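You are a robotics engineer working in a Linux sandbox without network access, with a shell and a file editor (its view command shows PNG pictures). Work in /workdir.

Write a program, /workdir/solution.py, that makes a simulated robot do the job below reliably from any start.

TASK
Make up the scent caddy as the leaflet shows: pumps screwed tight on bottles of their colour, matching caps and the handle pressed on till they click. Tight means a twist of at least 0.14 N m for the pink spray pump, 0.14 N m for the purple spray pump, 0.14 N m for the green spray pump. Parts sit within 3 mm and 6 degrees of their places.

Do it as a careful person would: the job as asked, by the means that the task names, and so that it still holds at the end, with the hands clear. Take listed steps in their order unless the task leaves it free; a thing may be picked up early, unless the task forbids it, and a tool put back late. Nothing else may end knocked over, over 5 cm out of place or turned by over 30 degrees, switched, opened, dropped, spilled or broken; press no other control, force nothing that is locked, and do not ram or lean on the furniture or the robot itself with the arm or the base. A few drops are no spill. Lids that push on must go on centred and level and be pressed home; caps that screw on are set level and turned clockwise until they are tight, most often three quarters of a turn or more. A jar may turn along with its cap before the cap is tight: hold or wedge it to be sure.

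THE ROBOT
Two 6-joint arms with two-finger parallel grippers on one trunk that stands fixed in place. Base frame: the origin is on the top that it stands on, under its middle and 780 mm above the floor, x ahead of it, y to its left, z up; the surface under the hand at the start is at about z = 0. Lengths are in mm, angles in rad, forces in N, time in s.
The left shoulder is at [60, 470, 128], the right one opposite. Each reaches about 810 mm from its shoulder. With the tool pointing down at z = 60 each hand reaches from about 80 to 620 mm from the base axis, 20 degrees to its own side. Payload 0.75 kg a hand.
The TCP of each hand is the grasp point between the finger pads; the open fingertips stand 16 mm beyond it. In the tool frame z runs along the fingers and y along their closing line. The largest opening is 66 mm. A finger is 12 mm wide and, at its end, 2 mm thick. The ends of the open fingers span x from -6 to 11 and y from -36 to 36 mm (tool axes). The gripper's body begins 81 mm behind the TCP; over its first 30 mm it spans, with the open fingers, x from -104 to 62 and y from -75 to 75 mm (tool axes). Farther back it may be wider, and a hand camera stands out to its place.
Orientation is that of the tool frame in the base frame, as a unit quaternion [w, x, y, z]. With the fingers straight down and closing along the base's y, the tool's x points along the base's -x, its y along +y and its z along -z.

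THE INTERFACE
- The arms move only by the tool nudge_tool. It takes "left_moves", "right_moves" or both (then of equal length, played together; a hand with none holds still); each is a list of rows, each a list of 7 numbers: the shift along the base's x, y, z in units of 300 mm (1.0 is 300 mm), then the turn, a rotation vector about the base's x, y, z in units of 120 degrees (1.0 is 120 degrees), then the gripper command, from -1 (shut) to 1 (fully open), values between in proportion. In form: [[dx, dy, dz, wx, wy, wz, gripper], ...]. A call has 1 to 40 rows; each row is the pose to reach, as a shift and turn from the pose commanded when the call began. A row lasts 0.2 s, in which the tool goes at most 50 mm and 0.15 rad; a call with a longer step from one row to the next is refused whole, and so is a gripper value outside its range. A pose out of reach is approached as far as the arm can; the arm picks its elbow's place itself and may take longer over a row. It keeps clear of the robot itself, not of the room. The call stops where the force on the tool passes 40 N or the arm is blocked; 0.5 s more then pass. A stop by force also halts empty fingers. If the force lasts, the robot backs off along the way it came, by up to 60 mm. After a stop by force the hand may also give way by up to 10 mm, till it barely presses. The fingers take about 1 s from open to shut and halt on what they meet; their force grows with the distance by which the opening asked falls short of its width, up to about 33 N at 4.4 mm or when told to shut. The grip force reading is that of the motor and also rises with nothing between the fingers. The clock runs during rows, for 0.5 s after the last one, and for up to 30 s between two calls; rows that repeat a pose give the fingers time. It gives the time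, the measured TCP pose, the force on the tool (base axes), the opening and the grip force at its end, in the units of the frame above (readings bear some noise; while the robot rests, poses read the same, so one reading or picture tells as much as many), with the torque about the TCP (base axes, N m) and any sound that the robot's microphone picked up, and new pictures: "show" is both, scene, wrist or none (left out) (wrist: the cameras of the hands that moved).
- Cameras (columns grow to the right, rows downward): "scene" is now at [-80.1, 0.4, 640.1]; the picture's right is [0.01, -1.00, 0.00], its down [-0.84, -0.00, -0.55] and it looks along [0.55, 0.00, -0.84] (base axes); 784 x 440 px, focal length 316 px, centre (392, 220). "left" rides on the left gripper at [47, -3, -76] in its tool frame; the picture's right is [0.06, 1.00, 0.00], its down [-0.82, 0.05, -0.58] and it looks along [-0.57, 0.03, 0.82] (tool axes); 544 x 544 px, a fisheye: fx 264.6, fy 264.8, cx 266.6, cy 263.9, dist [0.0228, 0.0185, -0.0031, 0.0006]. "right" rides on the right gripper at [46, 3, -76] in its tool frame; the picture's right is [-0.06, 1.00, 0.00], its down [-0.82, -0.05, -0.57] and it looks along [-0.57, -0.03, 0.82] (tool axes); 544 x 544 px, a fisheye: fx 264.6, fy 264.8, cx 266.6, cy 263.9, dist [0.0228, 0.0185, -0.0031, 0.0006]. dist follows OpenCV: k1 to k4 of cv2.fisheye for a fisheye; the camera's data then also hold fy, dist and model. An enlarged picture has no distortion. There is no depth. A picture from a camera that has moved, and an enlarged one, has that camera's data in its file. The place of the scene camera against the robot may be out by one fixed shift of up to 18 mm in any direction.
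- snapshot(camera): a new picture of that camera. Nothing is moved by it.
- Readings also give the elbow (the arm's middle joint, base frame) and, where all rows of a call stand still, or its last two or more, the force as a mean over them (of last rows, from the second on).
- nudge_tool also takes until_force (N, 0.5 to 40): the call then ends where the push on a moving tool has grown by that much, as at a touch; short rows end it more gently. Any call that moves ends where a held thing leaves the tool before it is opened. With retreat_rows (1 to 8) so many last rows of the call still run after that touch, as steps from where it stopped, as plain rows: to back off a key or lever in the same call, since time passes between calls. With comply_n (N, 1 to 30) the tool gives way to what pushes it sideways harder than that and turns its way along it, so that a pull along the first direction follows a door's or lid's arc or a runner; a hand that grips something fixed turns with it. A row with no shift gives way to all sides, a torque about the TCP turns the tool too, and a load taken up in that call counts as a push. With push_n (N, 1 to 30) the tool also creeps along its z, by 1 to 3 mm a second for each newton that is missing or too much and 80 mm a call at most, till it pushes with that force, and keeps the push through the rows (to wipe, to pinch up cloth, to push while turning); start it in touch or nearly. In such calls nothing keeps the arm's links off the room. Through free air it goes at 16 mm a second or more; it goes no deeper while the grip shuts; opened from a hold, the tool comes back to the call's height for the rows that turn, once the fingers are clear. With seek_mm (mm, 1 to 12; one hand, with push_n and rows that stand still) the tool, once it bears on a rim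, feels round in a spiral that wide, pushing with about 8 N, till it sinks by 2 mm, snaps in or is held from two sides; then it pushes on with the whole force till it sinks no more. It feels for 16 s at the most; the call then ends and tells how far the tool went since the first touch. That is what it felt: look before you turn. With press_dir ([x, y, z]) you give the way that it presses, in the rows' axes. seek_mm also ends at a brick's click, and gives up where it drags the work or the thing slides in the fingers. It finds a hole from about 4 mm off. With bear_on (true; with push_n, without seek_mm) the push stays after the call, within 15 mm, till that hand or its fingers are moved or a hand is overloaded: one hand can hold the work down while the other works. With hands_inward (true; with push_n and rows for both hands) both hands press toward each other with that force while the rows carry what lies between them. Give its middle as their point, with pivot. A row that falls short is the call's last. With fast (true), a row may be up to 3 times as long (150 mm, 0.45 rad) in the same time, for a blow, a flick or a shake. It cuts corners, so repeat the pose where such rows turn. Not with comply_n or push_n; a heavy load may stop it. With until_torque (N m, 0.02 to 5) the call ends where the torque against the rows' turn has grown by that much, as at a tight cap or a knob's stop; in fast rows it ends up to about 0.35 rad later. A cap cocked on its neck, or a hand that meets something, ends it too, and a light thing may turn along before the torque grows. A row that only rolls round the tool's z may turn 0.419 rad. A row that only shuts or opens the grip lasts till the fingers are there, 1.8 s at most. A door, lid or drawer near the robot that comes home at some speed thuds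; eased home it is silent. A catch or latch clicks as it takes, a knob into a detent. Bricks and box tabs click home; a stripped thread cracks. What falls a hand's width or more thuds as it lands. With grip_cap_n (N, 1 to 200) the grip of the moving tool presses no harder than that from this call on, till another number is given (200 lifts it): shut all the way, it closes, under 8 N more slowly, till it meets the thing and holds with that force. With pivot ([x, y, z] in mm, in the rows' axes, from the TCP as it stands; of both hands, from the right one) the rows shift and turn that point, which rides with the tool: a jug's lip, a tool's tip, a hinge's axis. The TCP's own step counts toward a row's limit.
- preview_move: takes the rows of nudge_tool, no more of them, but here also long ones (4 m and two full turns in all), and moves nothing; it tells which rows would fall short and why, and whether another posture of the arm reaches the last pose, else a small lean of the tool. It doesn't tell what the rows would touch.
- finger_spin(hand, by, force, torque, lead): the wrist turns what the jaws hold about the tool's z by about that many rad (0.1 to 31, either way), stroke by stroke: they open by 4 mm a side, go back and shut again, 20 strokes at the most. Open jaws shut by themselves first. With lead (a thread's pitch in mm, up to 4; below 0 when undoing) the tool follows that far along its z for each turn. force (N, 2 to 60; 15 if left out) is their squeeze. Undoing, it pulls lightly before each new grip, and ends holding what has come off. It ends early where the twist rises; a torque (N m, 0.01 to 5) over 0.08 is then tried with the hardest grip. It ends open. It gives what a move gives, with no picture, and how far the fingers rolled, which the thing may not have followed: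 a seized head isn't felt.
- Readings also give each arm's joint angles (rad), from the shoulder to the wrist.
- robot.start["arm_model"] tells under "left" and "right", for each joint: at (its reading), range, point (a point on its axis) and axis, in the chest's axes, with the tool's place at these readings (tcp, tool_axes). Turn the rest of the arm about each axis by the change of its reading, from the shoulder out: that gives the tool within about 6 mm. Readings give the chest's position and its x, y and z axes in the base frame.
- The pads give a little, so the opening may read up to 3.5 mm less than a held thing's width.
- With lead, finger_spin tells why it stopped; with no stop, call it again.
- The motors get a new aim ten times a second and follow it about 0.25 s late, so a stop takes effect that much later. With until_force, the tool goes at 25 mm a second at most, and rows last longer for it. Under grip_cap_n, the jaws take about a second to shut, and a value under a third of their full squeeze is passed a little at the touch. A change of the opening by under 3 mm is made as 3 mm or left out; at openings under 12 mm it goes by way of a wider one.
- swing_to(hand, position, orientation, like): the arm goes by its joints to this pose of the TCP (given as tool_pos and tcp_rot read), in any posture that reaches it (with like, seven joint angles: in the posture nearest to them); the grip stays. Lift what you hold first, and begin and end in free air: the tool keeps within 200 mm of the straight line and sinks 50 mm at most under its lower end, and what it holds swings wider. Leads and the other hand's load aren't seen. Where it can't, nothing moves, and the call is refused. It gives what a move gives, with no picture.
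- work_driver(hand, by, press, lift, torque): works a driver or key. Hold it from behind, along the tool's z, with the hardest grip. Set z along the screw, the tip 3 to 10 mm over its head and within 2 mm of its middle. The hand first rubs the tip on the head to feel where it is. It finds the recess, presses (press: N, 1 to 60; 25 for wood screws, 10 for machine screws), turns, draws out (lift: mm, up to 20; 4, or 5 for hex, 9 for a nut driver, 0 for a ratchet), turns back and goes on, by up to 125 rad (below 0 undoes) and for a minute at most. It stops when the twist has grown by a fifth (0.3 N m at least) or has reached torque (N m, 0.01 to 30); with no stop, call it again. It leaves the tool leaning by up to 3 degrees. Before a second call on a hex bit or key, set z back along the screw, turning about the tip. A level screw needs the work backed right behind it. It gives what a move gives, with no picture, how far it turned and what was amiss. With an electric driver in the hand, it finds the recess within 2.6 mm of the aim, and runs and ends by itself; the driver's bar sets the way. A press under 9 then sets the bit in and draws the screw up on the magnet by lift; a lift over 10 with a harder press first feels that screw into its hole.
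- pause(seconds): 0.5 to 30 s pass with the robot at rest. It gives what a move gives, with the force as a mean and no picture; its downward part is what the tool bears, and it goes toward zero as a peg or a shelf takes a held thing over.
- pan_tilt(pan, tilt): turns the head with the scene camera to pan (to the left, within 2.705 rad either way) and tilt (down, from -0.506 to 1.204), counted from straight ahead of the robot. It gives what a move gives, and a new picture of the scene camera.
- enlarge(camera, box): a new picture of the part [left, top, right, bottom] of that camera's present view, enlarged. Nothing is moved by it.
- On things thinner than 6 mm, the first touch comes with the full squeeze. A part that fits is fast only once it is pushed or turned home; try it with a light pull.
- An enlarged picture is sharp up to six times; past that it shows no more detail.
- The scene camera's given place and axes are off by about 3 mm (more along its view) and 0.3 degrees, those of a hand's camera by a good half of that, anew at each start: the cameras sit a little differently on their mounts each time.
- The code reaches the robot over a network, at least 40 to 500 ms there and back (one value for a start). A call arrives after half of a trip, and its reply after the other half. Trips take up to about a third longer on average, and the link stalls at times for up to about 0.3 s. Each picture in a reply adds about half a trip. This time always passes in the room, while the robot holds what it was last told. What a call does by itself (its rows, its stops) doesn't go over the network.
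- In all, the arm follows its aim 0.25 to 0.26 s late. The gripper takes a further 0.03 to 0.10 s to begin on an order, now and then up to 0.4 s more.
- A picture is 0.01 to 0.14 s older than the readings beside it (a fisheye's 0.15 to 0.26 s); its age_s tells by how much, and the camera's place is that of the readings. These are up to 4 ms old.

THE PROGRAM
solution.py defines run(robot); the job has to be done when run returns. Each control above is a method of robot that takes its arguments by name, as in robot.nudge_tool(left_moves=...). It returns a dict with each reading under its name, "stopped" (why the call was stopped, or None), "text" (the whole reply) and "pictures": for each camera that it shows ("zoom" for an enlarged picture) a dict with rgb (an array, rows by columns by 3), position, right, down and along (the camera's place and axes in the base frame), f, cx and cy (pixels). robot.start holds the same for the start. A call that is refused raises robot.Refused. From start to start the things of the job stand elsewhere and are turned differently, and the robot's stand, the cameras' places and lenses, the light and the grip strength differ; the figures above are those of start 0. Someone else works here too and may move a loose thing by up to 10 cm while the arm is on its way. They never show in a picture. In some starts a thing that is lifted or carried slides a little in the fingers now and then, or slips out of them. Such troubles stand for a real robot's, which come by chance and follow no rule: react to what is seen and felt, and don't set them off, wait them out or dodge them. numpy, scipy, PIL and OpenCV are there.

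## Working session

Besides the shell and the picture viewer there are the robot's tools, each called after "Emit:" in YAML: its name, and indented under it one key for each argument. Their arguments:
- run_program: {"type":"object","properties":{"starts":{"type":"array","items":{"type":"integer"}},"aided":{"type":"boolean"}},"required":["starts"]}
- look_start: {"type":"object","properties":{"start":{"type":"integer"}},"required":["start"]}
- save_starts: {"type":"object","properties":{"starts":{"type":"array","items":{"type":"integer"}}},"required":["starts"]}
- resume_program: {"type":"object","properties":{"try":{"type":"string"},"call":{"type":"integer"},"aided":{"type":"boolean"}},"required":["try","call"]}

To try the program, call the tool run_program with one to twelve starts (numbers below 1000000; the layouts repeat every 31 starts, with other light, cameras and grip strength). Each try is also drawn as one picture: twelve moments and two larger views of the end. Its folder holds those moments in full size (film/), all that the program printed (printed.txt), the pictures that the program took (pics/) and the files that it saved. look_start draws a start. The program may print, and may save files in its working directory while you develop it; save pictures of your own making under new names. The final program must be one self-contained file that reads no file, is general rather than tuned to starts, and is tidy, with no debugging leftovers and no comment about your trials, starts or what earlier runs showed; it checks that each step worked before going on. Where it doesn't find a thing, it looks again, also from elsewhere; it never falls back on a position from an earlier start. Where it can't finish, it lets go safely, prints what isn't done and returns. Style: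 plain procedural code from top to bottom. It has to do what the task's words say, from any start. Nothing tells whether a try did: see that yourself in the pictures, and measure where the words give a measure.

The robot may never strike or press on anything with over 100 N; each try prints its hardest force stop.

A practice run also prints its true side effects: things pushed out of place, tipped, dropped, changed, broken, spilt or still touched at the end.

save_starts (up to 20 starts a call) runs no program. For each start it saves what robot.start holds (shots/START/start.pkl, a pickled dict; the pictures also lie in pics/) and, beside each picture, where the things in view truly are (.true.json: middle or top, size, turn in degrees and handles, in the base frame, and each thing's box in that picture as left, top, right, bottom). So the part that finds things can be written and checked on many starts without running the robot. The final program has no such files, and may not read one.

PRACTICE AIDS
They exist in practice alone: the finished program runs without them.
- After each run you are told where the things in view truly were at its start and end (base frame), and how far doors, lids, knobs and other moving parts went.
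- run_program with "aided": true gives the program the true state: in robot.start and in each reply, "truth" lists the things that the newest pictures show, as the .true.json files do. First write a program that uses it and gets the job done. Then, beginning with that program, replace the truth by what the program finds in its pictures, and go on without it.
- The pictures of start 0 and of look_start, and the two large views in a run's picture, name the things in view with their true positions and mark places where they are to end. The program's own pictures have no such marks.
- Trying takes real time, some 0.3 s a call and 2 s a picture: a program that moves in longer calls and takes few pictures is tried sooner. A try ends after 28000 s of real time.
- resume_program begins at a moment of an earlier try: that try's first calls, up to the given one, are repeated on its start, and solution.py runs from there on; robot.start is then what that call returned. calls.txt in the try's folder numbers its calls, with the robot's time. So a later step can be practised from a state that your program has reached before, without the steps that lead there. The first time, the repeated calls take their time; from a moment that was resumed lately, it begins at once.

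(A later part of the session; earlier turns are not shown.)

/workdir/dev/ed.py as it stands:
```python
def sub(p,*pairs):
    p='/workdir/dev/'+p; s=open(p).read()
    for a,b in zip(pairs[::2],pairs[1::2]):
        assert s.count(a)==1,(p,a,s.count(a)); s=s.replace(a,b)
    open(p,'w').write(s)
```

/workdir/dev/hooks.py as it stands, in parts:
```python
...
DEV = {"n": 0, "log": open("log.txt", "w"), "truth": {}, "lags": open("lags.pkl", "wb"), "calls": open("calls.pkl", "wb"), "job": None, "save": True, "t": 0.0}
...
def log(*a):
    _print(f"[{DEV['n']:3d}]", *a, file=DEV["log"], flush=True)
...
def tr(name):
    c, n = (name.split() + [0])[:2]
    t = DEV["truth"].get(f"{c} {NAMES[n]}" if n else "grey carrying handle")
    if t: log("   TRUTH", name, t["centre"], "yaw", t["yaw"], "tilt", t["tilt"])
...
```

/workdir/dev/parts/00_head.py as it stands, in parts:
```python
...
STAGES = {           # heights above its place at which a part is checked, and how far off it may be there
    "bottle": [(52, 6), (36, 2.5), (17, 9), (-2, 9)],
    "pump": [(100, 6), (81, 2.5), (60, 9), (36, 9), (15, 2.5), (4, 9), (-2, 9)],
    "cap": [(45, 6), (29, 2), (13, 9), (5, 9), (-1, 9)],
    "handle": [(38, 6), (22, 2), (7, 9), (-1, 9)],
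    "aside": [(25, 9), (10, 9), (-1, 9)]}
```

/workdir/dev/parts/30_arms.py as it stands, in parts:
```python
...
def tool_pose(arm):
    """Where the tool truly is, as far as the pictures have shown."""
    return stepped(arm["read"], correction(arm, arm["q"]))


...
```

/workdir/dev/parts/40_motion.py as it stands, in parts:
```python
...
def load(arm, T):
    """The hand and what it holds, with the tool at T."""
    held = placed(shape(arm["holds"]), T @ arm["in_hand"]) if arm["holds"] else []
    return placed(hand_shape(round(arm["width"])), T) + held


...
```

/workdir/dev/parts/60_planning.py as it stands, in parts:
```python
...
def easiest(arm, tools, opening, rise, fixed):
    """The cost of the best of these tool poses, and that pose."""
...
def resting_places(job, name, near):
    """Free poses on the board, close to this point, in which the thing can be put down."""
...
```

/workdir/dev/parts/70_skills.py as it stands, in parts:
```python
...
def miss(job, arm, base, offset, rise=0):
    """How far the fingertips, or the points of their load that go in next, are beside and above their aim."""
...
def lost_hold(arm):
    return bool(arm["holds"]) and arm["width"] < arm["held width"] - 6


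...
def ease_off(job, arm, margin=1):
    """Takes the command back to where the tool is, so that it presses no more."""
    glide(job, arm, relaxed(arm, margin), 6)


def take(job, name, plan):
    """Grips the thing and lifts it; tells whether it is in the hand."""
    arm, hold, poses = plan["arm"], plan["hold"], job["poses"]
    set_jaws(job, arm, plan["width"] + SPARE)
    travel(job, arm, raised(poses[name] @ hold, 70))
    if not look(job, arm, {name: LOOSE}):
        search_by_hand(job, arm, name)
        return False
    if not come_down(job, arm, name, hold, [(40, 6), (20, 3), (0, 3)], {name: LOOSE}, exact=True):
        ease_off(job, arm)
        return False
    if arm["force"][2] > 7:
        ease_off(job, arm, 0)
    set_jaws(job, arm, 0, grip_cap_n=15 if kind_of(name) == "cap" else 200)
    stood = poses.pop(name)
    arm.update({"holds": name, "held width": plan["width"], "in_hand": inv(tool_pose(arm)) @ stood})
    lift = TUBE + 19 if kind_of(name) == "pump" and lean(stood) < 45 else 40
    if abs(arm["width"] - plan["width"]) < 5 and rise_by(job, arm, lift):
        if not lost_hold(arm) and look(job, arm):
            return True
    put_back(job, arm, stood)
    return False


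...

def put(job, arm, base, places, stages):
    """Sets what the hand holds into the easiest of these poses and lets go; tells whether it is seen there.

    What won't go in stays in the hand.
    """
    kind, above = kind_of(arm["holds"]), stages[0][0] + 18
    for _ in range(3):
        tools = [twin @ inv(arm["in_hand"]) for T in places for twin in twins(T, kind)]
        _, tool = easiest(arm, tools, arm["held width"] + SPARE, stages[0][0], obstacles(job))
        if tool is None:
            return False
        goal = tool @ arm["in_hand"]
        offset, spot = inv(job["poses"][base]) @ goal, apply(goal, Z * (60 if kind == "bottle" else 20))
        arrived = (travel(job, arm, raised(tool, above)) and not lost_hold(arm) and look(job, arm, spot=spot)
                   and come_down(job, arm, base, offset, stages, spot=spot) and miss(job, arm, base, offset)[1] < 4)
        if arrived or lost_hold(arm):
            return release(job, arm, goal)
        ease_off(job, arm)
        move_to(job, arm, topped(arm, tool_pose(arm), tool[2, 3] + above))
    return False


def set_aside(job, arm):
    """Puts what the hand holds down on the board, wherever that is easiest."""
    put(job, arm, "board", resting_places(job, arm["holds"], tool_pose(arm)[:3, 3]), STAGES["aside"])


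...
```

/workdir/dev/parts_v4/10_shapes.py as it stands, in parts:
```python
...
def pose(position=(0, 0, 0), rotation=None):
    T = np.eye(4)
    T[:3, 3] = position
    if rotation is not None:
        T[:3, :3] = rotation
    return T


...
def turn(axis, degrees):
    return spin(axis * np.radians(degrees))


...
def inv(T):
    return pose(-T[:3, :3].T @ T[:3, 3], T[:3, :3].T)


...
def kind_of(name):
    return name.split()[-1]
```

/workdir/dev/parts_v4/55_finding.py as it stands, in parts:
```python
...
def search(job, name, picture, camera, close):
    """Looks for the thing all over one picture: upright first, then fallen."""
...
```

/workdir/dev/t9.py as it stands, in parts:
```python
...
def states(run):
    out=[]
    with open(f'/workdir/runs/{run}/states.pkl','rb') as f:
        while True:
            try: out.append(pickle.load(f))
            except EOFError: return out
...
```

```bash
cd /workdir
cat dev/hooks.py; cat dev/y2.py | head -40; cat dev/z1.py | head -60; cat dev/build.sh
```

```text
# ================================================================ development hooks
import os, pickle, time, json
np.set_printoptions(suppress=True, linewidth=220, precision=1)
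DEV = {"n": 0, "log": open("log.txt", "w"), "truth": {}, "lags": open("lags.pkl", "wb"), "calls": open("calls.pkl", "wb"), "job": None, "save": True, "t": 0.0}
_print = print
def log(*a):
    _print(f"[{DEV['n']:3d}]", *a, file=DEV["log"], flush=True)
def sg(g): return np.r_[g[:3], np.degrees(g[3:])]
_call = call
def call(job, control, **arguments):
    DEV["job"] = job
    reply = _call(job, control, **arguments)
    DEV["n"] += 1
    DEV["t"] = reply.get("time", DEV["t"])
    for t in reply.get("truth", []) or []:
        DEV["truth"][t["name"]] = t
    pickle.dump((control, arguments, {k: v for k, v in reply.items() if k not in ("pictures", "truth")}), DEV["calls"]); DEV["calls"].flush()
    extra = {k: v for k, v in reply.items() if k not in ("text", "pictures", "truth", "time", "chest position", "chest axes", "head pan, tilt") and not k.startswith(("left", "right")) and v is not None and not k.startswith("stop")}
    if control not in ("snapshot", "enlarge", "pause") or reply.get("heard"):
        side = "left" if "left_moves" in arguments or arguments.get("hand") == "left" else "right"
        arm = job["arms"][side]
        opts = {k: v for k, v in arguments.items() if not k.endswith("_moves")}
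        rows = arguments.get(side + "_moves")
        cmd = np.array(rows[-1][:6]) * [300, 300, 300, 120, 120, 120] if rows else ""
        log(f"t={DEV['t']:.0f}", control, side, cmd, opts or "", "->", tool_pose(arm)[:3, 3], "F", arm["force"], "w", arm["width"], extra or "")
        if "out of reach" in reply["text"] or reply.get("stopped"):
            log("      text:", " | ".join(l for l in reply["text"].split("\n") if not l.startswith(("left", "right", "chest", "head pan", "time:", "truth"))) [:600])
    return reply
_nudge = nudge
def nudge(job, arm, commands, **options):
    reply = _nudge(job, arm, commands, **options)
    pickle.dump(("lag", arm["name"], inverse(arm, arm["sent"]), arm["q"], [inverse(arm, T) for T in commands[-6:]], arm["holds"]), DEV["lags"]); DEV["lags"].flush()
    return reply
_fit = fit
def draw(pic, cam, bodies, poses, k=1, reach=4):
    im = cv2.resize(np.ascontiguousarray(np.asarray(pic['rgb'])[..., ::-1]), None, fx=k, fy=k, interpolation=cv2.INTER_CUBIC)
    m = outline(pic, chain(cam, poses), bodies, poses, 4)
    if not len(m['kind']): return im
    off, cl = find_edges(pic, m, reach)
    for p, o, c in zip(m['pixels'], off, cl):
        col = (0, 0, 255) if c < .3 else (255, 255, 0) if abs(o) < 1 else (0, 255, 255)
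        q = (p + .5) * k - .5
        cv2.circle(im, (int(q[0] * 16), int(q[1] * 16)), 12, col, -1, cv2.LINE_AA, 4)
    return im
def fit(views, bodies, poses, slack, reaches):
    result = _fit(views, bodies, poses, slack, reaches)
    DEV["last"] = (views, bodies, poses, slack, reaches, result)
    DEV.setdefault("fits", []).append(DEV["last"]); del DEV["fits"][:-2]
    return result
def report(tag=""):
    views, bodies, poses, slack, reaches, result = DEV["last"]
    log("  fit", tag, " ".join(f"{n}:{sg(gap(result['poses'][n], poses[n]))}" for n in slack),
        " ".join(f"{n}={result['share'][n]:.2f}/{result['points'][n]}" for n in bodies if n in slack and n not in ("left", "right") or n == "board" or "slip" in [l for l in bodies[n][1] if isinstance(l, str)]))
    if DEV["save"]:
        ims = [draw(p, c, bodies, result["poses"]) for p, c in views]
        h = max(i.shape[0] for i in ims)
        cv2.imwrite(f"fit_{DEV['n']:03d}.jpg", np.hstack([np.pad(i, ((0, h - i.shape[0]), (0, 0), (0, 0))) for i in ims]), [1, 88])
        pickle.dump(([({k: v for k, v in p.items() if k not in ("even", "hsv", "maps", "rgb")} | {"png": cv2.imencode(".png", np.asarray(p["rgb"]))[1]}, c) for p, c in views],
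                     {n: (round(DEV["job"]["arms"][n]["width"]) if n in ("left", "right") else n, b[1]) for n, b in bodies.items()}, poses, slack, reaches), open(f"fit_{DEV['n']:03d}.pkl", "wb"))
_look = look
NAMES = {"bottle": "scent bottle", "pump": "spray pump", "cap": "dust cap"}
def tr(name):
    c, n = (name.split() + [0])[:2]
    t = DEV["truth"].get(f"{c} {NAMES[n]}" if n else "grey carrying handle")
    if t: log("   TRUTH", name, t["centre"], "yaw", t["yaw"], "tilt", t["tilt"])
def look(job, arm, loose=None, *a, **k):
    DEV["fits"] = []
    r = _look(job, arm, loose, *a, **k)
    names = list(loose or {}) + ([arm["holds"]] if arm["holds"] else [])
    for i, DEV["last"] in enumerate(DEV["fits"]):
        DEV["save"] = i == 0 and (len(DEV["fits"]) > 1 or DEV.get("all")); report(str(i))
    if not r: log("   UNSEEN", names)
    for n in names: tr(n)
    return r
def wrap(fname):
    f = globals()[fname]
    def g(job, *a, **k):
        tag = [x if isinstance(x, str) else x["name"] for x in a if isinstance(x, str) or isinstance(x, dict) and "name" in x]
        log(f"> {fname}", *tag); t = time.process_time()
        if fname in ("survey", "screw_tight", "press_home", "put"):
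            state = {**{k: v for k, v in job.items() if k not in ("robot", "scene", "arms")},
                     "arms": {s: {k: v for k, v in arm.items() if k != "picture"} for s, arm in job["arms"].items()}}
            with open("states.pkl", "ab") as file: pickle.dump((DEV["n"], fname, tag, state), file)
        r = f(job, *a, **k)
        log(f"< {fname}", *tag, r if isinstance(r, (bool, np.bool_, float)) else "", f"t={DEV['t']:.0f} cpu={time.process_time() - t:.0f}")
        return r
    globals()[fname] = g
for _n in "take put set_aside put_back turn_till_tight screw_tight press_home survey search look_around find_board".split(): wrap(_n)
_miss, _in_place, _twist, _plan, _confirm, _still = miss, in_place, twist, plan_carry, confirm, still_there
def miss(job, arm, base, offset, rise=0):
    r = _miss(job, arm, base, offset, rise); log(f"   miss rise {rise} beside {r[0]:.1f} above {r[1]:.1f} Fz {arm['force'][2]:.1f}"); return r
def in_place(job, name):
    r = _in_place(job, name); base, offset = seat(name); T = inv(job["poses"][base] @ offset) @ job["poses"][name]
    log("   place", name, T[:3, 3], f"lean {lean(T):.1f} heading {heading(T):.1f}", r); return r
def twist(job, arm):
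    r = _twist(job, arm); log(f"   twist {r:.3f} q6 {rolled(arm):.2f} z {tool_pose(arm)[2, 3]:.1f}"); return r
def plan_carry(job, name):
    p = _plan(job, name); T = job["poses"][name] @ p["hold"]
    log("PLAN", name, p["arm"]["name"], "at", job["poses"][name][:3, 3], f"lean {lean(job['poses'][name]):.0f} tool tilt {180 - lean(T):.0f}", "stop", p["stop"] is not None and p["stop"][:3, 3]); return p
def confirm(job, name, options, view=None):
    r = _confirm(job, name, options, view)
    if options: log("   confirm", name, len(options), r, (job["poses"][name][:3, 3], round(lean(job["poses"][name])), round(heading(job["poses"][name]))) if r else ""); tr(name)
    return r
def still_there(job, names):
    r = _still(job, names); res = DEV["last"][-1]; DEV["save"] = True; report("final")
    log("FINAL", {n: (round(float(res["share"][n]), 2), int(res["points"][n])) for n in names}); return r
_run = globals().get("run")
def run(robot):
    globals()["print"] = lambda *a: log("PRINT", *a)
    try: _run(robot)
    except Exception:
        import traceback; log("CRASH", traceback.format_exc())
    _print("\n" * 3000)

def run(robot):
    import pickle
    np.set_printoptions(precision=1, suppress=True)
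    def go(rows, **k):
        r = robot.nudge_tool(left_moves=rows, **k)
        R = Rotation.from_quat(np.roll(r["left_tcp_rot"], -1)).as_matrix()
        _print(np.array(r["left_tool_pos"]), R[:, 2] * 1e3, (np.array(r["left_joint angles"])[JOINTS] * 1e3).astype(int), r["stopped"] and "STOP")
        return R
    g = 0.4
    def z(d): return go([[0, 0, d / 300 * min(i / 4, 1), 0, 0, 0, g] for i in range(1, 8)])
    def probe(): z(20); z(-20); z(-20); return z(20)
    go([[0] * 6 + [g]] * 6); z(70)
    for k in range(0):
        _print("probe"); R = probe()
        _print("stop")
        a = R[:, 2] * (1 if k % 2 == 0 else -1)
        go([[0, 0, 0, *(a * 8 * i / 120), g] for i in range(1, 10)], until_torque=0.02)
    _print("probe"); probe()

# ---- injected drops: each part slips out once, somewhere on its way; no screwing or pressing
RNG = np.random.default_rng(int(abs(time.time() * 1000)) % 100000)
DROP = {"done": set(), "when": {}}
_call2 = call
def call(job, control, **arguments):
    side = "left" if "left_moves" in arguments else "right"
    arm, rows = job["arms"][side], arguments.get(side + "_moves")
    name = arm["holds"]
    if rows and name and name not in DROP["done"] and np.linalg.norm(rows[-1][:3]) > 0.05:
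        DROP["when"][name] = DROP["when"].get(name, 2 if RNG.random() < 0.6 else 1) - 1
        if DROP["when"][name] == 0:
            DROP["done"].add(name)
            k = int(RNG.integers(3, len(rows)))
            _call2(job, control, **{side + "_moves": rows[:k]})
            g = min((arm["width"] + 10) / 33 - 1, 1)
            _call2(job, control, **{side + "_moves": [[0] * 6 + [g]] * 4})
            _call2(job, control, **{side + "_moves": [[0, 0, 0.1, 0, 0, 0, g]] * 3})
            reply = dict(_call2(job, control, **{side + "_moves": [[0] * 6 + [-1]] * 8}))
            reply["stopped"] = "left"; log("PRINT DROPPED", name, "at", tool_pose(arm)[:3, 3] - 30 * Z)
            return reply
    return _call2(job, control, **arguments)
def screw_tight(job, name): pass
def press_home(job, name, clicks): pass
_bring = bring
def bring(job, name):
    if seat(name)[0] != "board" and seat(name)[0] not in job["fitted"]: return
    try: _bring(job, name)
    except RuntimeError as e:
        log("PRINT FAILED", e); let_go(job); close_up(job, apply(job["poses"]["board"], 40 * Z), 1100); tr(name)
#!/bin/bash
# usage: build.sh -> final;  build.sh dev -> final + hooks;  build.sh test-file -> parts + hooks + test
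cd /workdir
if [ "$1" = dev ]; then cat dev/parts/[0-9]*.py dev/hooks.py > solution.py
elif [ -n "$1" ]; then cat dev/parts/[0-9]*.py dev/hooks.py "$@" > solution.py; else cat dev/parts/[0-9]*.py > solution.py; fi
python3 -c "import ast;ast.parse(open('solution.py').read())"
```

```bash
cd /workdir && cat dev/parts/20_vision.py
```

```text
# ---------------------------------------------------------------- pictures

def camera_pose(picture):
    axes = np.array([picture["right"], picture["down"], picture["along"]], float).T
    return pose(picture["position"], Rotation.from_matrix(axes).as_matrix())


def project(picture, points):
    """Array coordinates of points that are given in the camera's axes."""
    centre = np.array([picture["cx"], picture["cy"]]) - 0.5
    focal = np.array([picture["f"], picture.get("fy", picture["f"])])
    if "dist" not in picture:
        return centre + focal * points[..., :2] / np.maximum(points[..., 2:], 1e-3)
    r = np.maximum(np.hypot(points[..., 0], points[..., 1]), 1e-9)
    a = np.arctan2(r, points[..., 2])
    bent = a * np.polyval([*picture["dist"][::-1], 1], np.minimum(a, 1.5) ** 2)
    return centre + focal * points[..., :2] * (bent / r)[..., None]


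def sight_lines(picture, pixels):
    """Unit vectors in the camera's axes through the given array coordinates."""
    centre = np.array([picture["cx"], picture["cy"]]) - 0.5
    flat = (np.asarray(pixels, float) - centre) / [picture["f"], picture.get("fy", picture["f"])]
    if "dist" not in picture:
        return unit(np.concatenate([flat, np.ones_like(flat[..., :1])], -1))
    bent = a = np.linalg.norm(flat, axis=-1, keepdims=True)
    for _ in range(6):
        a = bent / np.polyval([*picture["dist"][::-1], 1], a ** 2)
    return np.concatenate([unit(flat) * np.sin(a), np.cos(a)], -1)


def in_view(picture, pixels, margin=2):
    height, width = picture["rgb"].shape[:2]
    u, v = pixels[..., 0], pixels[..., 1]
    inside = (u > margin) & (v > margin) & (u < width - 1 - margin) & (v < height - 1 - margin)
    if "dist" in picture:
        inside &= np.hypot(u - picture["cx"], v - picture["cy"]) < 1.06 * picture["f"]
        inside &= v < picture["cy"] + 0.72 * picture["f"]
    return inside


def sample(image, pixels):
    grid = np.ascontiguousarray(pixels.reshape(len(pixels), -1, 2), np.float32)
    values = cv2.remap(image, grid, None, cv2.INTER_LINEAR, borderMode=cv2.BORDER_REPLICATE)
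    return values.reshape(pixels.shape[:-1] + image.shape[2:])


def ramp(values, zero, one):
    return np.clip((values - zero) / (one - zero), 0, 1)


def prepare(picture):
    """Adds hue, saturation and brightness, with the light evened out on the board's wood."""
    rgb = cv2.GaussianBlur(np.asarray(picture["rgb"], np.float32), (0, 0), 0.7)
    hue, sat, val = cv2.split(cv2.cvtColor(rgb, cv2.COLOR_RGB2HSV))
    wood = (abs(hue - 34) < 14) & (sat > 0.25) & (sat < 0.75) & (val > 70)
    if wood.mean() > 0.01:
        rgb = rgb * (WOOD / np.median(rgb[wood], axis=0)).astype(np.float32)
    picture.update(even=rgb, hsv=cv2.split(cv2.cvtColor(rgb, cv2.COLOR_RGB2HSV)), maps={})
    return picture


def likeness(picture, kind):
    """How much each pixel looks like a piece of this kind."""
    if kind not in picture["maps"]:
        hue, sat, val = picture["hsv"]
        if kind in HUES:
            middle, width = HUES[kind]
            off = abs((hue - middle + 180) % 360 - 180)
            like = ramp(off, width + 7, width - 7) * ramp(sat * val / (val + 10), 0.12, 0.26) * ramp(val, 12, 28)
            vivid = like * sat * val
            like = np.minimum(like, ramp(vivid / (cv2.dilate(vivid, np.ones((7, 7))) + 1), 0.2, 0.6))
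        elif kind == "wood":
            like = ramp(abs(hue - 33), 16, 8) * ramp(sat, 0.2, 0.35) * ramp(val, 70, 110)
        elif kind == "brown":
            like = ramp(abs(hue - 18), 13, 8) * ramp(sat, 0.25, 0.4) * ramp(val, 25, 45)
        elif kind in ("white", "label", "tube"):
            like = ramp(sat, 0.42, 0.16) * ramp(val, 60, 100)
        elif kind == "grey":
            like = ramp(sat, 0.45, 0.25) * ramp(val, 190, 140)
        else:
            like = -2.5 * np.log(val + 20)
        picture["maps"][kind] = like.astype(np.float32)
    return picture["maps"][kind]


# ---------------------------------------------------------------- fitting shapes to pictures

def first_hits(eye, rays, placed):
    """For each ray from the eye the index of the first piece that it meets, or -1."""
    nearest, which = np.full(len(rays), np.inf), np.full(len(rays), -1)
    for i, (piece, T) in enumerate(placed):
        to_centre = apply(T, piece["centre"]) - eye
        along = rays @ to_centre
        near = np.flatnonzero(to_centre @ to_centre - np.maximum(along, 0) ** 2 < piece["radius"] ** 2)
        if not len(near) or to_centre @ to_centre < 20 ** 2:
            continue
        faces = piece["faces"]
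        height = faces[:, :3] @ apply(inv(T), eye) + faces[:, 3]
        slope = rays[near] @ T[:3, :3] @ faces[:, :3].T
        t = -height / np.where(abs(slope) < 1e-9, 1e-9, slope)
        enter = np.where(slope < 0, t, -np.inf).max(1)
        leave = np.where(slope >= 0, t, np.inf).min(1)
        hit = (enter < leave) & (enter > 0) & (enter < nearest[near])
        nearest[near[hit]], which[near[hit]] = enter[hit], i
    return which


def chain(names, poses):
    """The product of poses, given by name or outright."""
    T = np.eye(4)
    for name in names:
        T = T @ (poses[name] if isinstance(name, str) else name)
    return T


def outline(picture, camera, bodies, poses, spacing):
    """Visible outline points of the bodies, each with its place in the picture and its normal."""
    eye, placed, owner, found = camera[:3, 3], [], [], []
    for b, (pieces, names) in enumerate(bodies.values()):
        T = chain(names, poses)
        local = apply(inv(T), eye)
        for piece in pieces:
            placed.append((piece, T))
            owner.append(b)
            e = piece["edges"]
            e = e[(e[:, 6:9] @ local + e[:, 9] > 0) != (e[:, 10:13] @ local + e[:, 13] > 0)]
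            if piece["kind"] == "hand" or not len(e):
                continue
            length = np.linalg.norm(unit(e[:, :3] - local) - unit(e[:, 3:6] - local), axis=1) * picture["f"]
            ends = np.cumsum(length)
            step = max(spacing * (2.5 if piece["kind"] == "wood" else 1), ends[-1] / 400)
            marks = np.arange(step / 2, ends[-1], step)
            k = np.searchsorted(ends, marks)
            e, share = e[k], ((ends[k] - marks) / length[k])[:, None]
            points = e[:, :3] * share + e[:, 3:6] * (1 - share)
            out = unit(np.cross(e[:, 3:6] - e[:, :3], points - local))
            out *= np.sign(np.sum(out * (points - piece["centre"]), 1, keepdims=True))
            found.append(np.c_[points, apply(T, points), out @ T[:3, :3].T,
                               unit(e[:, 3:6] - e[:, :3]) @ T[:3, :3].T, np.full(len(e), len(placed) - 1)])
    found = np.vstack(found)
    found = found[in_view(picture, project(picture, apply(inv(camera), found[:, 3:6])))]
    rays, out, index = unit(found[:, 3:6] - eye), found[:, 6:9] / picture["f"], found[:, 12].astype(int)
    kinds = np.array([piece["kind"] for piece, _ in placed] + [""])
    hits = first_hits(eye, unit(np.vstack([rays - out, rays + out, rays + 4 * out, rays - 4 * out])), placed)
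    inner, outer, beyond, within = hits.reshape(4, -1)
    kind = kinds[index]
    keep = (inner == index) & (kinds[outer] != kind) & (kinds[beyond] != kind)
    keep &= (kinds[outer] != "hand") & (kinds[beyond] != "hand") & (kinds[within] != "hand")
    keep &= (kind != "wood") | (outer < 0)
    keep &= (kind != "pocket") | (kinds[outer] == "white")
    keep &= (kind != "white") | (kinds[outer] != "pocket")
    found, index = found[keep], index[keep]
    seen = apply(inv(camera), found[:, 3:6])
    pixels = project(picture, seen)
    tangent = unit(project(picture, seen + 0.05 * found[:, 9:12] @ camera[:3, :3]) - pixels)
    normal = tangent[:, ::-1] * [1, -1]
    outward = project(picture, seen + 0.05 * found[:, 6:9] @ camera[:3, :3]) - pixels
    normal *= np.sign(np.sum(normal * outward, 1, keepdims=True))
    return {"local": found[:, :3], "pixels": pixels, "normal": normal, "kind": kinds[index],
            "body": np.array(owner)[index]}


def find_edges(picture, marks, reach):
    """How far out along each normal the piece's colour ends, and how clear that is."""
    step = max(0.5, reach / 24)
    span = max(3, int(round(2 / step)))
    count = int(reach / step) + span + 1
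    offsets = np.arange(-count, count + 1) * step
    lines = marks["pixels"][:, None] + marks["normal"][:, None] * offsets[:, None]
    like = np.zeros(lines.shape[:2], np.float32)
    for kind in set(marks["kind"]):
        like[marks["kind"] == kind] = sample(likeness(picture, kind), lines[marks["kind"] == kind])
    kernel = np.r_[np.ones(span), 0, -np.ones(span)][None] / span
    drop = np.minimum(cv2.filter2D(like, -1, kernel, borderType=cv2.BORDER_REPLICATE), 1)
    colours = sample(picture["even"], lines)
    if reach <= 6:
        change = cv2.filter2D(np.log(colours + 20), -1, kernel, borderType=cv2.BORDER_REPLICATE)
        drop = np.maximum(drop, np.minimum(np.linalg.norm(change, axis=2), 0.35) * (drop > -0.2))
    drop *= in_view(picture, lines, 1) * (abs(offsets) <= reach)
    best = np.argmax(drop * (1 - 0.4 * abs(offsets) / reach), 1)
    rows = np.arange(len(best))
    offset, clear = offsets[best], ramp(drop[rows, best], 0.15, 0.5)
    if reach <= 6:
        slope = np.sum(np.gradient(colours, axis=1) ** 2, -1)
        for _ in range(3):
            weight = slope ** 1.5 * np.exp(-((offsets - offset[:, None]) / 1.6) ** 2) + 1e-12
            offset = weight @ offsets / weight.sum(1)
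    return offset, clear


def fit(views, bodies, poses, slack, reaches):
    """Moves the poses named in slack till the bodies' outlines lie on the views' edges.

    views: (picture, chain of its camera); bodies: (pieces, chain) by name; slack: for each pose that
    may move its six standard deviations, in mm and degrees. Gives the poses, their covariance and,
    for each body, the number of outline points and the share of them that lie on an edge.
    """
    prior, poses, names = poses, dict(poses), list(slack)
    scale = np.concatenate([np.r_[slack[n][:3], np.radians(slack[n][3:])] for n in names])

    def misfit(trial, matches):
        rest = []
        for (picture, camera), marks in zip(views, matches):
            back = inv(chain(camera, trial))
            T = np.array([back @ chain(links, trial) for _, links in bodies.values()])[marks["body"]]
            seen = np.einsum("nij,nj->ni", T[:, :3, :3], marks["local"]) + T[:, :3, 3]
            rest.append(np.sum((project(picture, seen) - marks["pixels"]) * marks["normal"], 1) - marks["offset"])
        return np.concatenate(rest)

    def moved(step):
        return {**poses, **{n: stepped(poses[n], step[6 * i:6 * i + 6]) for i, n in enumerate(names)}}

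    for reach in reaches:
        matches = []
        for picture, camera in views:
            marks = outline(picture, chain(camera, poses), bodies, poses, 5 if reach > 8 else 3)
            marks["offset"], marks["clear"] = np.zeros((2, len(marks["kind"])))
            if len(marks["kind"]):
                marks["offset"], marks["clear"] = find_edges(picture, marks, reach)
            matches.append(marks)
        clear = np.concatenate([marks["clear"] for marks in matches])
        rest = misfit(poses, matches)
        slopes = np.array([misfit(moved(s * 1e-3), matches) - rest for s in np.diag(scale)]).T * 1e3
        drift = np.concatenate([gap(poses[n], prior[n]) for n in names]) / scale
        step = np.zeros(len(scale))
        for width in np.geomspace(reach, max(0.7, reach / 6), 8):
            weight = clear / (1 + ((rest + slopes @ step) / width) ** 2) ** 2 / max(1.5, reach / 2) ** 2
            weighted = slopes.T * weight
            step = -np.linalg.solve(weighted @ slopes + np.eye(len(scale)), weighted @ rest + drift)
        poses = moved(step * scale)
    good = (abs(rest + slopes @ step) < 1.5) & (clear > 0.3)
    body = np.concatenate([marks["body"] for marks in matches])
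    points = np.bincount(body, minlength=len(bodies))
    spread = np.linalg.inv(weighted @ slopes + np.eye(len(scale))) * np.outer(scale, scale)
    share = np.bincount(body, good, len(bodies)) / np.maximum(points, 1)
    return {"poses": poses, "covariance": spread,
            "points": dict(zip(bodies, points)), "share": dict(zip(bodies, share))}
```

```bash
cd /workdir && cat > /tmp/e.py <<'EOF'
import sys,re,glob,numpy as np
np.set_printoptions(precision=1,suppress=True,linewidth=200)
rows=[]
num=lambda s:np.array([float(x) for x in s.replace(',',' ').split()])
for run in ('022','026','028','031'):
  for d in sorted(glob.glob(f'/workdir/runs/{run}_start*')):
    inp=False; bot={}
    for l in open(d+'/log.txt'):
        m=re.search(r'TRUTH (\w+) bottle \[(.*?)\]',l)
        if m: bot[m[1]]=num(m[2])
        if re.search(r'> put \w+ \w+ bottle',l): inp=True; col=l.split()[-2]; side=l.split()[-3]; last=None
        elif inp and 'nudge_tool' in l:
            m=re.search(r'nudge_tool \w+ \[(.*?)\].*-> \[(.*?)\]',l); cmd=num(m[1]); pos=num(m[2])
        elif inp and 'fit 0' in l:
            pos=pos+num(re.search(r'(left|right):\[(.*?)\]',l)[2])[:3]
        elif inp and 'TRUTH' in l: tr=num(re.search(r'pump \[(.*?)\]',l)[1])
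        elif inp and 'miss rise' in l:
            m=re.search(r'rise (\S+) beside (\S+) above (\S+) Fz (\S+)',l)
            if m[1]=='0': continue
            cur=(float(m[1]),float(m[2]),float(m[3]),pos,tr,cmd)
            if last and side=='right':
                rad=bot[col][:2]-[60,-470]; rad/=np.linalg.norm(rad); R=np.array([rad,[-rad[1],rad[0]]])
                rows.append([last[0],cur[0],last[1],cur[1],last[2],cur[2],*R@(last[4]-bot[col])[:2],*R@(tr-bot[col])[:2],*R@(pos-last[3])[:2],*R@cmd[:2],cmd[2]])
            last=cur
        elif inp and '< put' in l: inp=False
A=np.array(rows)
for a,b in((100,81),(81,81),(81,60),(60,36),(36,15),(15,15),(15,4)):
    B=A[(A[:,0]==a)&(A[:,1]==b)]
    print(a,b,len(B),'b before',B[:,2].mean().round(2),'after',B[:,3].mean().round(2),'above',B[:,5].mean().round(1),B[:,5].std().round(1),B[:,5].min(),'e before',B[:,6:8].mean(0),B[:,6:8].std(0),'e after',B[:,8:10].mean(0),B[:,8:10].std(0),
     'slope',[np.polyfit(B[:,6+i],B[:,8+i],1)[0].round(2) for i in(0,1)])
B=A[(A[:,0]==15)&(A[:,1]==4)]
print('b15 b4 a15 a4 e15 e4 move cmd')
print(B[(B[:,5]>4.4)][:,2:])
EOF
python3 /tmp/e.py
```

```text
100 81 101 b before 1.74 after 1.27 above 80.6 1.8 73.6 e before [0.7 0.4] [1.5 1.2] e after [-0.2  0.4] [0.9 1.1] slope [np.float64(0.2), np.float64(-0.14)]
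81 81 11 b before 2.97 after 2.1 above 81.5 2.7 76.4 e before [0.6 1.4] [0.8 1.9] e after [ 1.2 -0. ] [0.7 1.1] slope [np.float64(-0.2), np.float64(-0.18)]
81 60 101 b before 1.18 after 1.18 above 59.3 2.9 52.7 e before [-0.1  0.2] [1. 1.] e after [-0.   0.2] [1.  1.3] slope [np.float64(0.4), np.float64(0.32)]
60 36 101 b before 1.18 after 1.05 above 32.0 3.1 26.1 e before [-0.   0.2] [1.  1.3] e after [-0.1  0.1] [0.9 1.1] slope [np.float64(0.36), np.float64(0.21)]
36 15 101 b before 1.05 after 1.47 above 11.0 2.9 5.5 e before [-0.1  0.1] [0.9 1.1] e after [-0.2  0.2] [1.1 1.2] slope [np.float64(0.6), np.float64(0.28)]
15 15 16 b before 3.21 after 2.56 above 17.0 3.4 8.5 e before [0.7 0.3] [2.  1.9] e after [1.9 0.9] [1.6 1.4] slope [np.float64(-0.11), np.float64(0.02)]
15 4 101 b before 1.37 after 1.38 above 2.8 2.1 -0.4 e before [-0.   0.3] [1.2 1.1] e after [0.6 1.2] [1.3 1.1] slope [np.float64(0.05), np.float64(0.34)]
b15 b4 a15 a4 e15 e4 move cmd
[[  0.7   1.4  17.3   5.1  -1.6   2.6   0.9   0.5   1.9  -2.    1.3  -5.5 -22.1]
 [  1.5   2.   12.9   5.1   0.    0.    1.4  -0.3   1.1  -1.3   0.5   0.3 -19.3]
 [  1.5   2.3   7.2   5.3  -2.2  -0.2   2.6   1.6   3.8   1.5   1.9   1.7  -9. ]
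 [  0.2   3.1  12.5   5.4   0.3   1.4   2.9   2.9   1.9   1.1   1.1  -0.8 -13.5]
 [  2.1   1.9  14.5   5.   -0.9  -0.5   0.8   2.7   1.3   2.6   1.1  -4.7 -30. ]
 [  2.3   3.   17.1   5.2  -0.4  -1.4   3.1   0.6   2.7   1.3   0.8  -1.2 -27.8]
 [  1.5   1.8  12.1   5.7  -1.3   0.5   1.8   0.9   2.3   0.7   1.3  -5.7 -12.8]
 [  1.3   0.7  15.    6.4  -0.5  -1.3   0.5   1.3   0.3   2.3   0.9  -2.9 -22.3]
 [  2.2   0.5  12.1   5.5  -0.3  -1.4   0.9   0.5   0.9   2.1   0.7   1.1 -14.9]
 [  1.4   4.   15.4   4.9   1.2   1.9   2.9   2.9   2.    1.   -0.3  -5.2 -18.8]
 [  1.1   3.5  12.8   5.1   1.1   2.    2.1   3.9   1.1   1.2  -0.8  -3.6 -11.8]
 [  2.    1.1  10.6   5.3  -0.9  -0.5   1.3   1.8   0.9   1.4   1.2  -1.  -11.3]
 [  0.9   2.   11.1   4.5   0.    0.    1.1   2.    0.1   2.1  -0.8   1.1  -6.2]
 [  0.9   3.   10.4   5.8  -0.5   0.9   1.5   3.3   0.8   2.   -0.4  -3.7  -2.8]
 [  1.    3.1   7.    5.1  -1.4   0.4   1.8   1.    2.5   0.8   1.4  -3.3   3.2]
 [  1.    3.7   8.1   5.4   0.9  -1.8   4.    1.    2.8   2.    0.9  -2.   -7.1]
 [  1.8   0.5  11.2   4.8  -1.4   0.3  -1.6   2.6   0.6   2.3   0.4  -0.8 -16.4]
 [  0.6   1.7  15.8   4.7  -0.2   2.2   0.1   3.6   0.7   1.4  -0.1  -1.6 -21.4]
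 [  1.1   2.   15.9   4.9   0.    0.    1.2   1.9   1.9   0.8   0.3  -3.9 -21.7]
 [  0.9   0.7   8.9   5.1   0.5  -0.9   1.4  -0.3   1.1   0.3   0.1  -3.2  -4.1]
 [  1.5   2.9  13.7   5.4   0.9   0.5   2.2   2.3   0.3   1.9  -1.8  -2.9  -9.1]
 [  2.3   2.4   8.9   5.2   1.3   1.8  -0.5   3.1  -0.1   0.5   0.9  -4.8  -9.4]
 [  1.1   1.9  16.1   5.5  -0.9   1.8   2.2   2.3   2.2  -0.1   1.2  -4.3 -24.5]
 [  0.4   2.1  12.7   5.5  -0.5   0.9   3.4   2.1   2.3   0.3   0.4  -4.2 -13.1]
 [  1.3   0.5  12.4   5.8   0.    0.    0.3   1.4   0.5   1.5   0.3  -2.  -16.8]
 [  2.    3.2  11.    4.9   1.4  -0.2   3.3   2.3   1.3   2.7  -0.6  -2.  -10.7]
 [  1.2   0.3   9.1   6.3  -2.2  -0.1   0.    0.    1.4   0.6   1.2   4.7 -12.3]
 [  1.9   0.8  12.1   7.   -1.8  -0.9   1.8  -1.4   3.5   0.5   3.9   5.2 -22.2]
 [  1.4   1.1  11.3   5.1  -0.1   2.2   0.8   2.7   1.   -0.1   0.1  -2.3   2.8]
 [  2.4   1.7  18.7   6.    0.1  -2.2   1.4  -0.4   1.3   1.5  -0.    4.1 -20.9]]
```

```bash
cd /workdir && cat dev/ed.py; grep -n "def resumed" -A25 dev/*.py | head -60; cat dev/y1.py | head -40
```

```text
def sub(p,*pairs):
    p='/workdir/dev/'+p; s=open(p).read()
    for a,b in zip(pairs[::2],pairs[1::2]):
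        assert s.count(a)==1,(p,a,s.count(a)); s=s.replace(a,b)
    open(p,'w').write(s)
dev/x4.py:1:def resumed(robot):
dev/x4.py-2-    s=dict(robot.start); s['pictures']={c:robot.snapshot(camera=c)['pictures'][c] for c in('left','right','scene')}
dev/x4.py-3-    job={'robot':robot,'arms':{h:new_arm(s,h) for h in('left','right')},'poses':{}}; DEV['job']=job
dev/x4.py-4-    P=job['poses']; P['board']=pose([335,-20,0])
dev/x4.py-5-    for c in HUES:
dev/x4.py-6-        for n,z in(('bottle',13),('pump',94.5),('cap',113)): P[f'{c} {n}']=pose([335,-20+POCKETS[c],z])
dev/x4.py-7-    P['handle']=pose([420,225,9])
dev/x4.py-8-    job['scene']=prepare(s['pictures']['scene']); job['head']=camera_pose(job['scene'])
dev/x4.py-9-    for v in ([(job['scene'],['head'])],None):
dev/x4.py-10-        v=v or [(close_up(job,apply(P['board'],[10,y,30]),450),['head']) for y in(-200,200)]
dev/x4.py-11-        b,p=world(job); job['head']=fit(v,b,p,{'head':[10,10,10,.4,.4,.4]},[12,6,3,3])['poses']['head']; report()
dev/x4.py-12-    for arm in job['arms'].values(): look(job,arm,reaches=(40,30,20,12,6,3,3))
dev/x4.py-13-    return job
dev/x4.py-14-K=np.array([43,265,227,10,37,10.4])
dev/x4.py-15-def press(job,name,arm,top,axes,forces):
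dev/x4.py-16-    P=job['poses']
dev/x4.py-17-    for a in job['arms'].values():
dev/x4.py-18-        if a is not arm: park(job,a)
dev/x4.py-19-    G=pose(top,axes)@pose([-2 if abs(axes[2,2])>.99 else -8,0,-16])
dev/x4.py-20-    set_jaws(job,arm,0,grip_cap_n=200)
dev/x4.py-21-    travel(job,arm,raised(P[name]@G,35))
dev/x4.py-22-    for rise in (22,12,5,-1):
dev/x4.py-23-        look(job,arm,[name],spot=apply(P[name],top)); log('   err',sg(gap(P[name]@G,tool_pose(arm))))
dev/x4.py-24-        move_to(job,arm,raised(P[name]@G,rise))
dev/x4.py-25-    look(job,arm,[name],spot=apply(P[name],top)); log('   err',sg(gap(P[name]@G,tool_pose(arm)))); tr(name)
dev/x4.py-26-    q0=inverse(arm,arm['sent']); J=forward(arm,arm['q'])[1]; tip=arm['read'][:3,2]*16
def run(robot):
    log,rows,jaws,state=setup(robot)
    def off(tag):
        for k in range(4):
            jaws(31); rows(-0.35,n=3); jaws(42)
            if not state(tag+" again"*k): return
        raise SystemExit
    try:
        off("first")
        rng=np.random.default_rng(1)
        for i in range(40):
            rows(rng.uniform(-1,0.6)-S["r"]["right_joint angles"][6], np.clip(119-S["r"]["right_tool_pos"][2],-2,2))
            w=jaws(0,grip_cap_n=200)["right_width"]
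            r=rows(rng.uniform(0.15,0.6))
            off(f"{i} w {w} {r['right_width']} M {r['right_moment'][2]} {r.get('heard') or ''}")
    except SystemExit: pass
    print("\n"*3000)
```

```bash
cd /workdir && cp -r dev/parts dev/parts_v6 && python3 - <<'EOF'
import sys; sys.path.insert(0,'dev')
from ed import sub
sub('parts/00_head.py','''    "aside": [(25, 9), (10, 9), (-1, 9)]}''','''    "again": [(18, 15), (13, 15), (8, 15), (3, 15), (-2, 15)],
    "aside": [(25, 9), (10, 9), (-1, 9)]}''')
sub('parts/70_skills.py','''def put(job, arm, base, places, stages):''','''def lower(job, arm, base, offset, stages, spot):
    """Brings what the hand holds down into its place; tells whether it got there.

    What lands on a rim just short of that is lifted only a little for a new try, as it may have caught meanwhile.
    """
    come_down(job, arm, base, offset, stages, spot=spot)
    for _ in range(8):
        beside, above = miss(job, arm, base, offset)
        if lost_hold(arm) or not 4 < above < 10:
            break
        ease_off(job, arm)
        come_down(job, arm, base, offset, STAGES["again"], spot=spot)
    return beside < 9 and above < 10


def put(job, arm, base, places, stages):''',
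'''                   and come_down(job, arm, base, offset, stages, spot=spot) and miss(job, arm, base, offset)[1] < 4)''',
'''                   and lower(job, arm, base, offset, stages, spot))''',
'''    """Puts what the hand holds down on the board, wherever that is easiest."""
    put(job, arm, "board", resting_places(job, arm["holds"], tool_pose(arm)[:3, 3]), STAGES["aside"])
''','''    """Puts what the hand holds back where it stood, or else down on the board wherever that is easiest."""
    put(job, arm, "board", [arm["stood"]], STAGES[kind_of(arm["holds"])])
    if arm["holds"]:
        put(job, arm, "board", resting_places(job, arm["holds"], tool_pose(arm)[:3, 3]), STAGES["aside"])
''',
'''    arm.update({"holds": name, "held width": plan["width"], "in_hand": inv(tool_pose(arm)) @ stood})''',
'''    arm.update({"holds": name, "held width": plan["width"], "stood": stood, "in_hand": inv(tool_pose(arm)) @ stood})''')
EOF
cat > dev/z2.py <<'EOF'

# ---- the first landing of each pump is 3.5 mm off; after it went in, one more hop is forced
RNG = np.random.default_rng(int(abs(time.time() * 1000)) % 100000)
_come_down, _lower = come_down, lower
def come_down(job, arm, base, offset, stages, *a, **k):
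    if stages is STAGES["pump"]:
        if not _come_down(job, arm, base, offset, stages[:4], *a, **k): return False
        off = turn(Z, RNG.uniform(0, 360)) @ X * 3
        log("PRINT off", off)
        return _come_down(job, arm, base, pose(off) @ offset, stages[4:], *a, **k)
    return _come_down(job, arm, base, offset, stages, *a, **k)
def lower(job, arm, base, offset, stages, spot):
    r = _lower(job, arm, base, offset, stages, spot)
    if r and stages is STAGES["pump"]:
        log("PRINT forced hop"); ease_off(job, arm)
        r = _lower(job, arm, base, offset, STAGES["again"], spot); tr(base)
    return r
def screw_tight(job, name): pass
PARTS = PARTS[:6]
EOF
cat > dev/mkresume <<'EOF'
#!/usr/bin/env python3
# usage: mkresume RUNDIR call > file : code that restores the job at a survey
import sys,pickle,base64,zlib
f=open(f'/workdir/runs/{sys.argv[1]}/states.pkl','rb')
while True:
    n,fn,tag,st=pickle.load(f)
    if n==int(sys.argv[2]) and fn=='survey': break
print(f'''
import base64, zlib
STATE = pickle.loads(zlib.decompress(base64.b64decode({base64.b64encode(zlib.compress(pickle.dumps(st)))!r})))
_survey3 = survey
def survey(job):
    global STATE
    if STATE:
        job.update(STATE); STATE = None; DEV["n"] = {n}
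        PARTS[:] = [p for p in PARTS if p not in job["fitted"]]
    return _survey3(job)
_new_arm = new_arm
def new_arm(start, name): return None
''')
EOF
chmod +x dev/mkresume; grep -n "> survey" runs/031_start2304/log.txt; sed -n '/^def survey/,/^def look_around/p' dev/parts/55_finding.py
```

```text
1:[  0] > survey
48:[ 22] > survey
105:[ 56] > survey
163:[ 91] > survey
221:[126] > survey
def survey(job):
    """Parks the hands, checks the board and the loose parts from the head, and finds what has moved."""
    poses, view = job["poses"], None
    for arm in job["arms"].values():
        park(job, arm)
    if poses:
        view = close_up(job, apply(poses["board"], 40 * Z), 1100)
        result = fit([(view, ["head"])], *world(job), {"head": [2, 2, 0.3, 0.02, 0.02, 0.1]}, (6, 3, 3))
        job["head"] = result["poses"]["head"]
    if not poses or result["share"]["board"] < 0.55:
        if not any(find_board(job, pan, tilt) for pan, tilt in ((0, 0.95), (0, 0.8), (0.3, 0.95), (-0.3, 0.95))):
            raise RuntimeError("the board with the holder was not found")
        view = close_up(job, apply(poses["board"], 40 * Z), 1100)
    for name in [name for name in PARTS if name not in job["fitted"]]:
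        known = [poses.pop(name)] if name in poses else []
        if known and contrast(view, job["head"], name, known[0], np.zeros((1, 3))).mean() > 0.45:
            poses[name] = known[0]
        elif not confirm(job, name, known):
            search(job, name, view, job["head"], False)


def search_by_hand(job, arm, name):
    """Looks for the thing in the last picture of this hand's camera."""
    job["poses"].pop(name, None)
    return search(job, name, arm["picture"], tool_pose(arm) @ eye_seat(arm), True)


def look_around(job, name):
```

```bash
cd /workdir && rm dev/mkresume && dev/build.sh dev/z2.py
```

```text
(no output)
```

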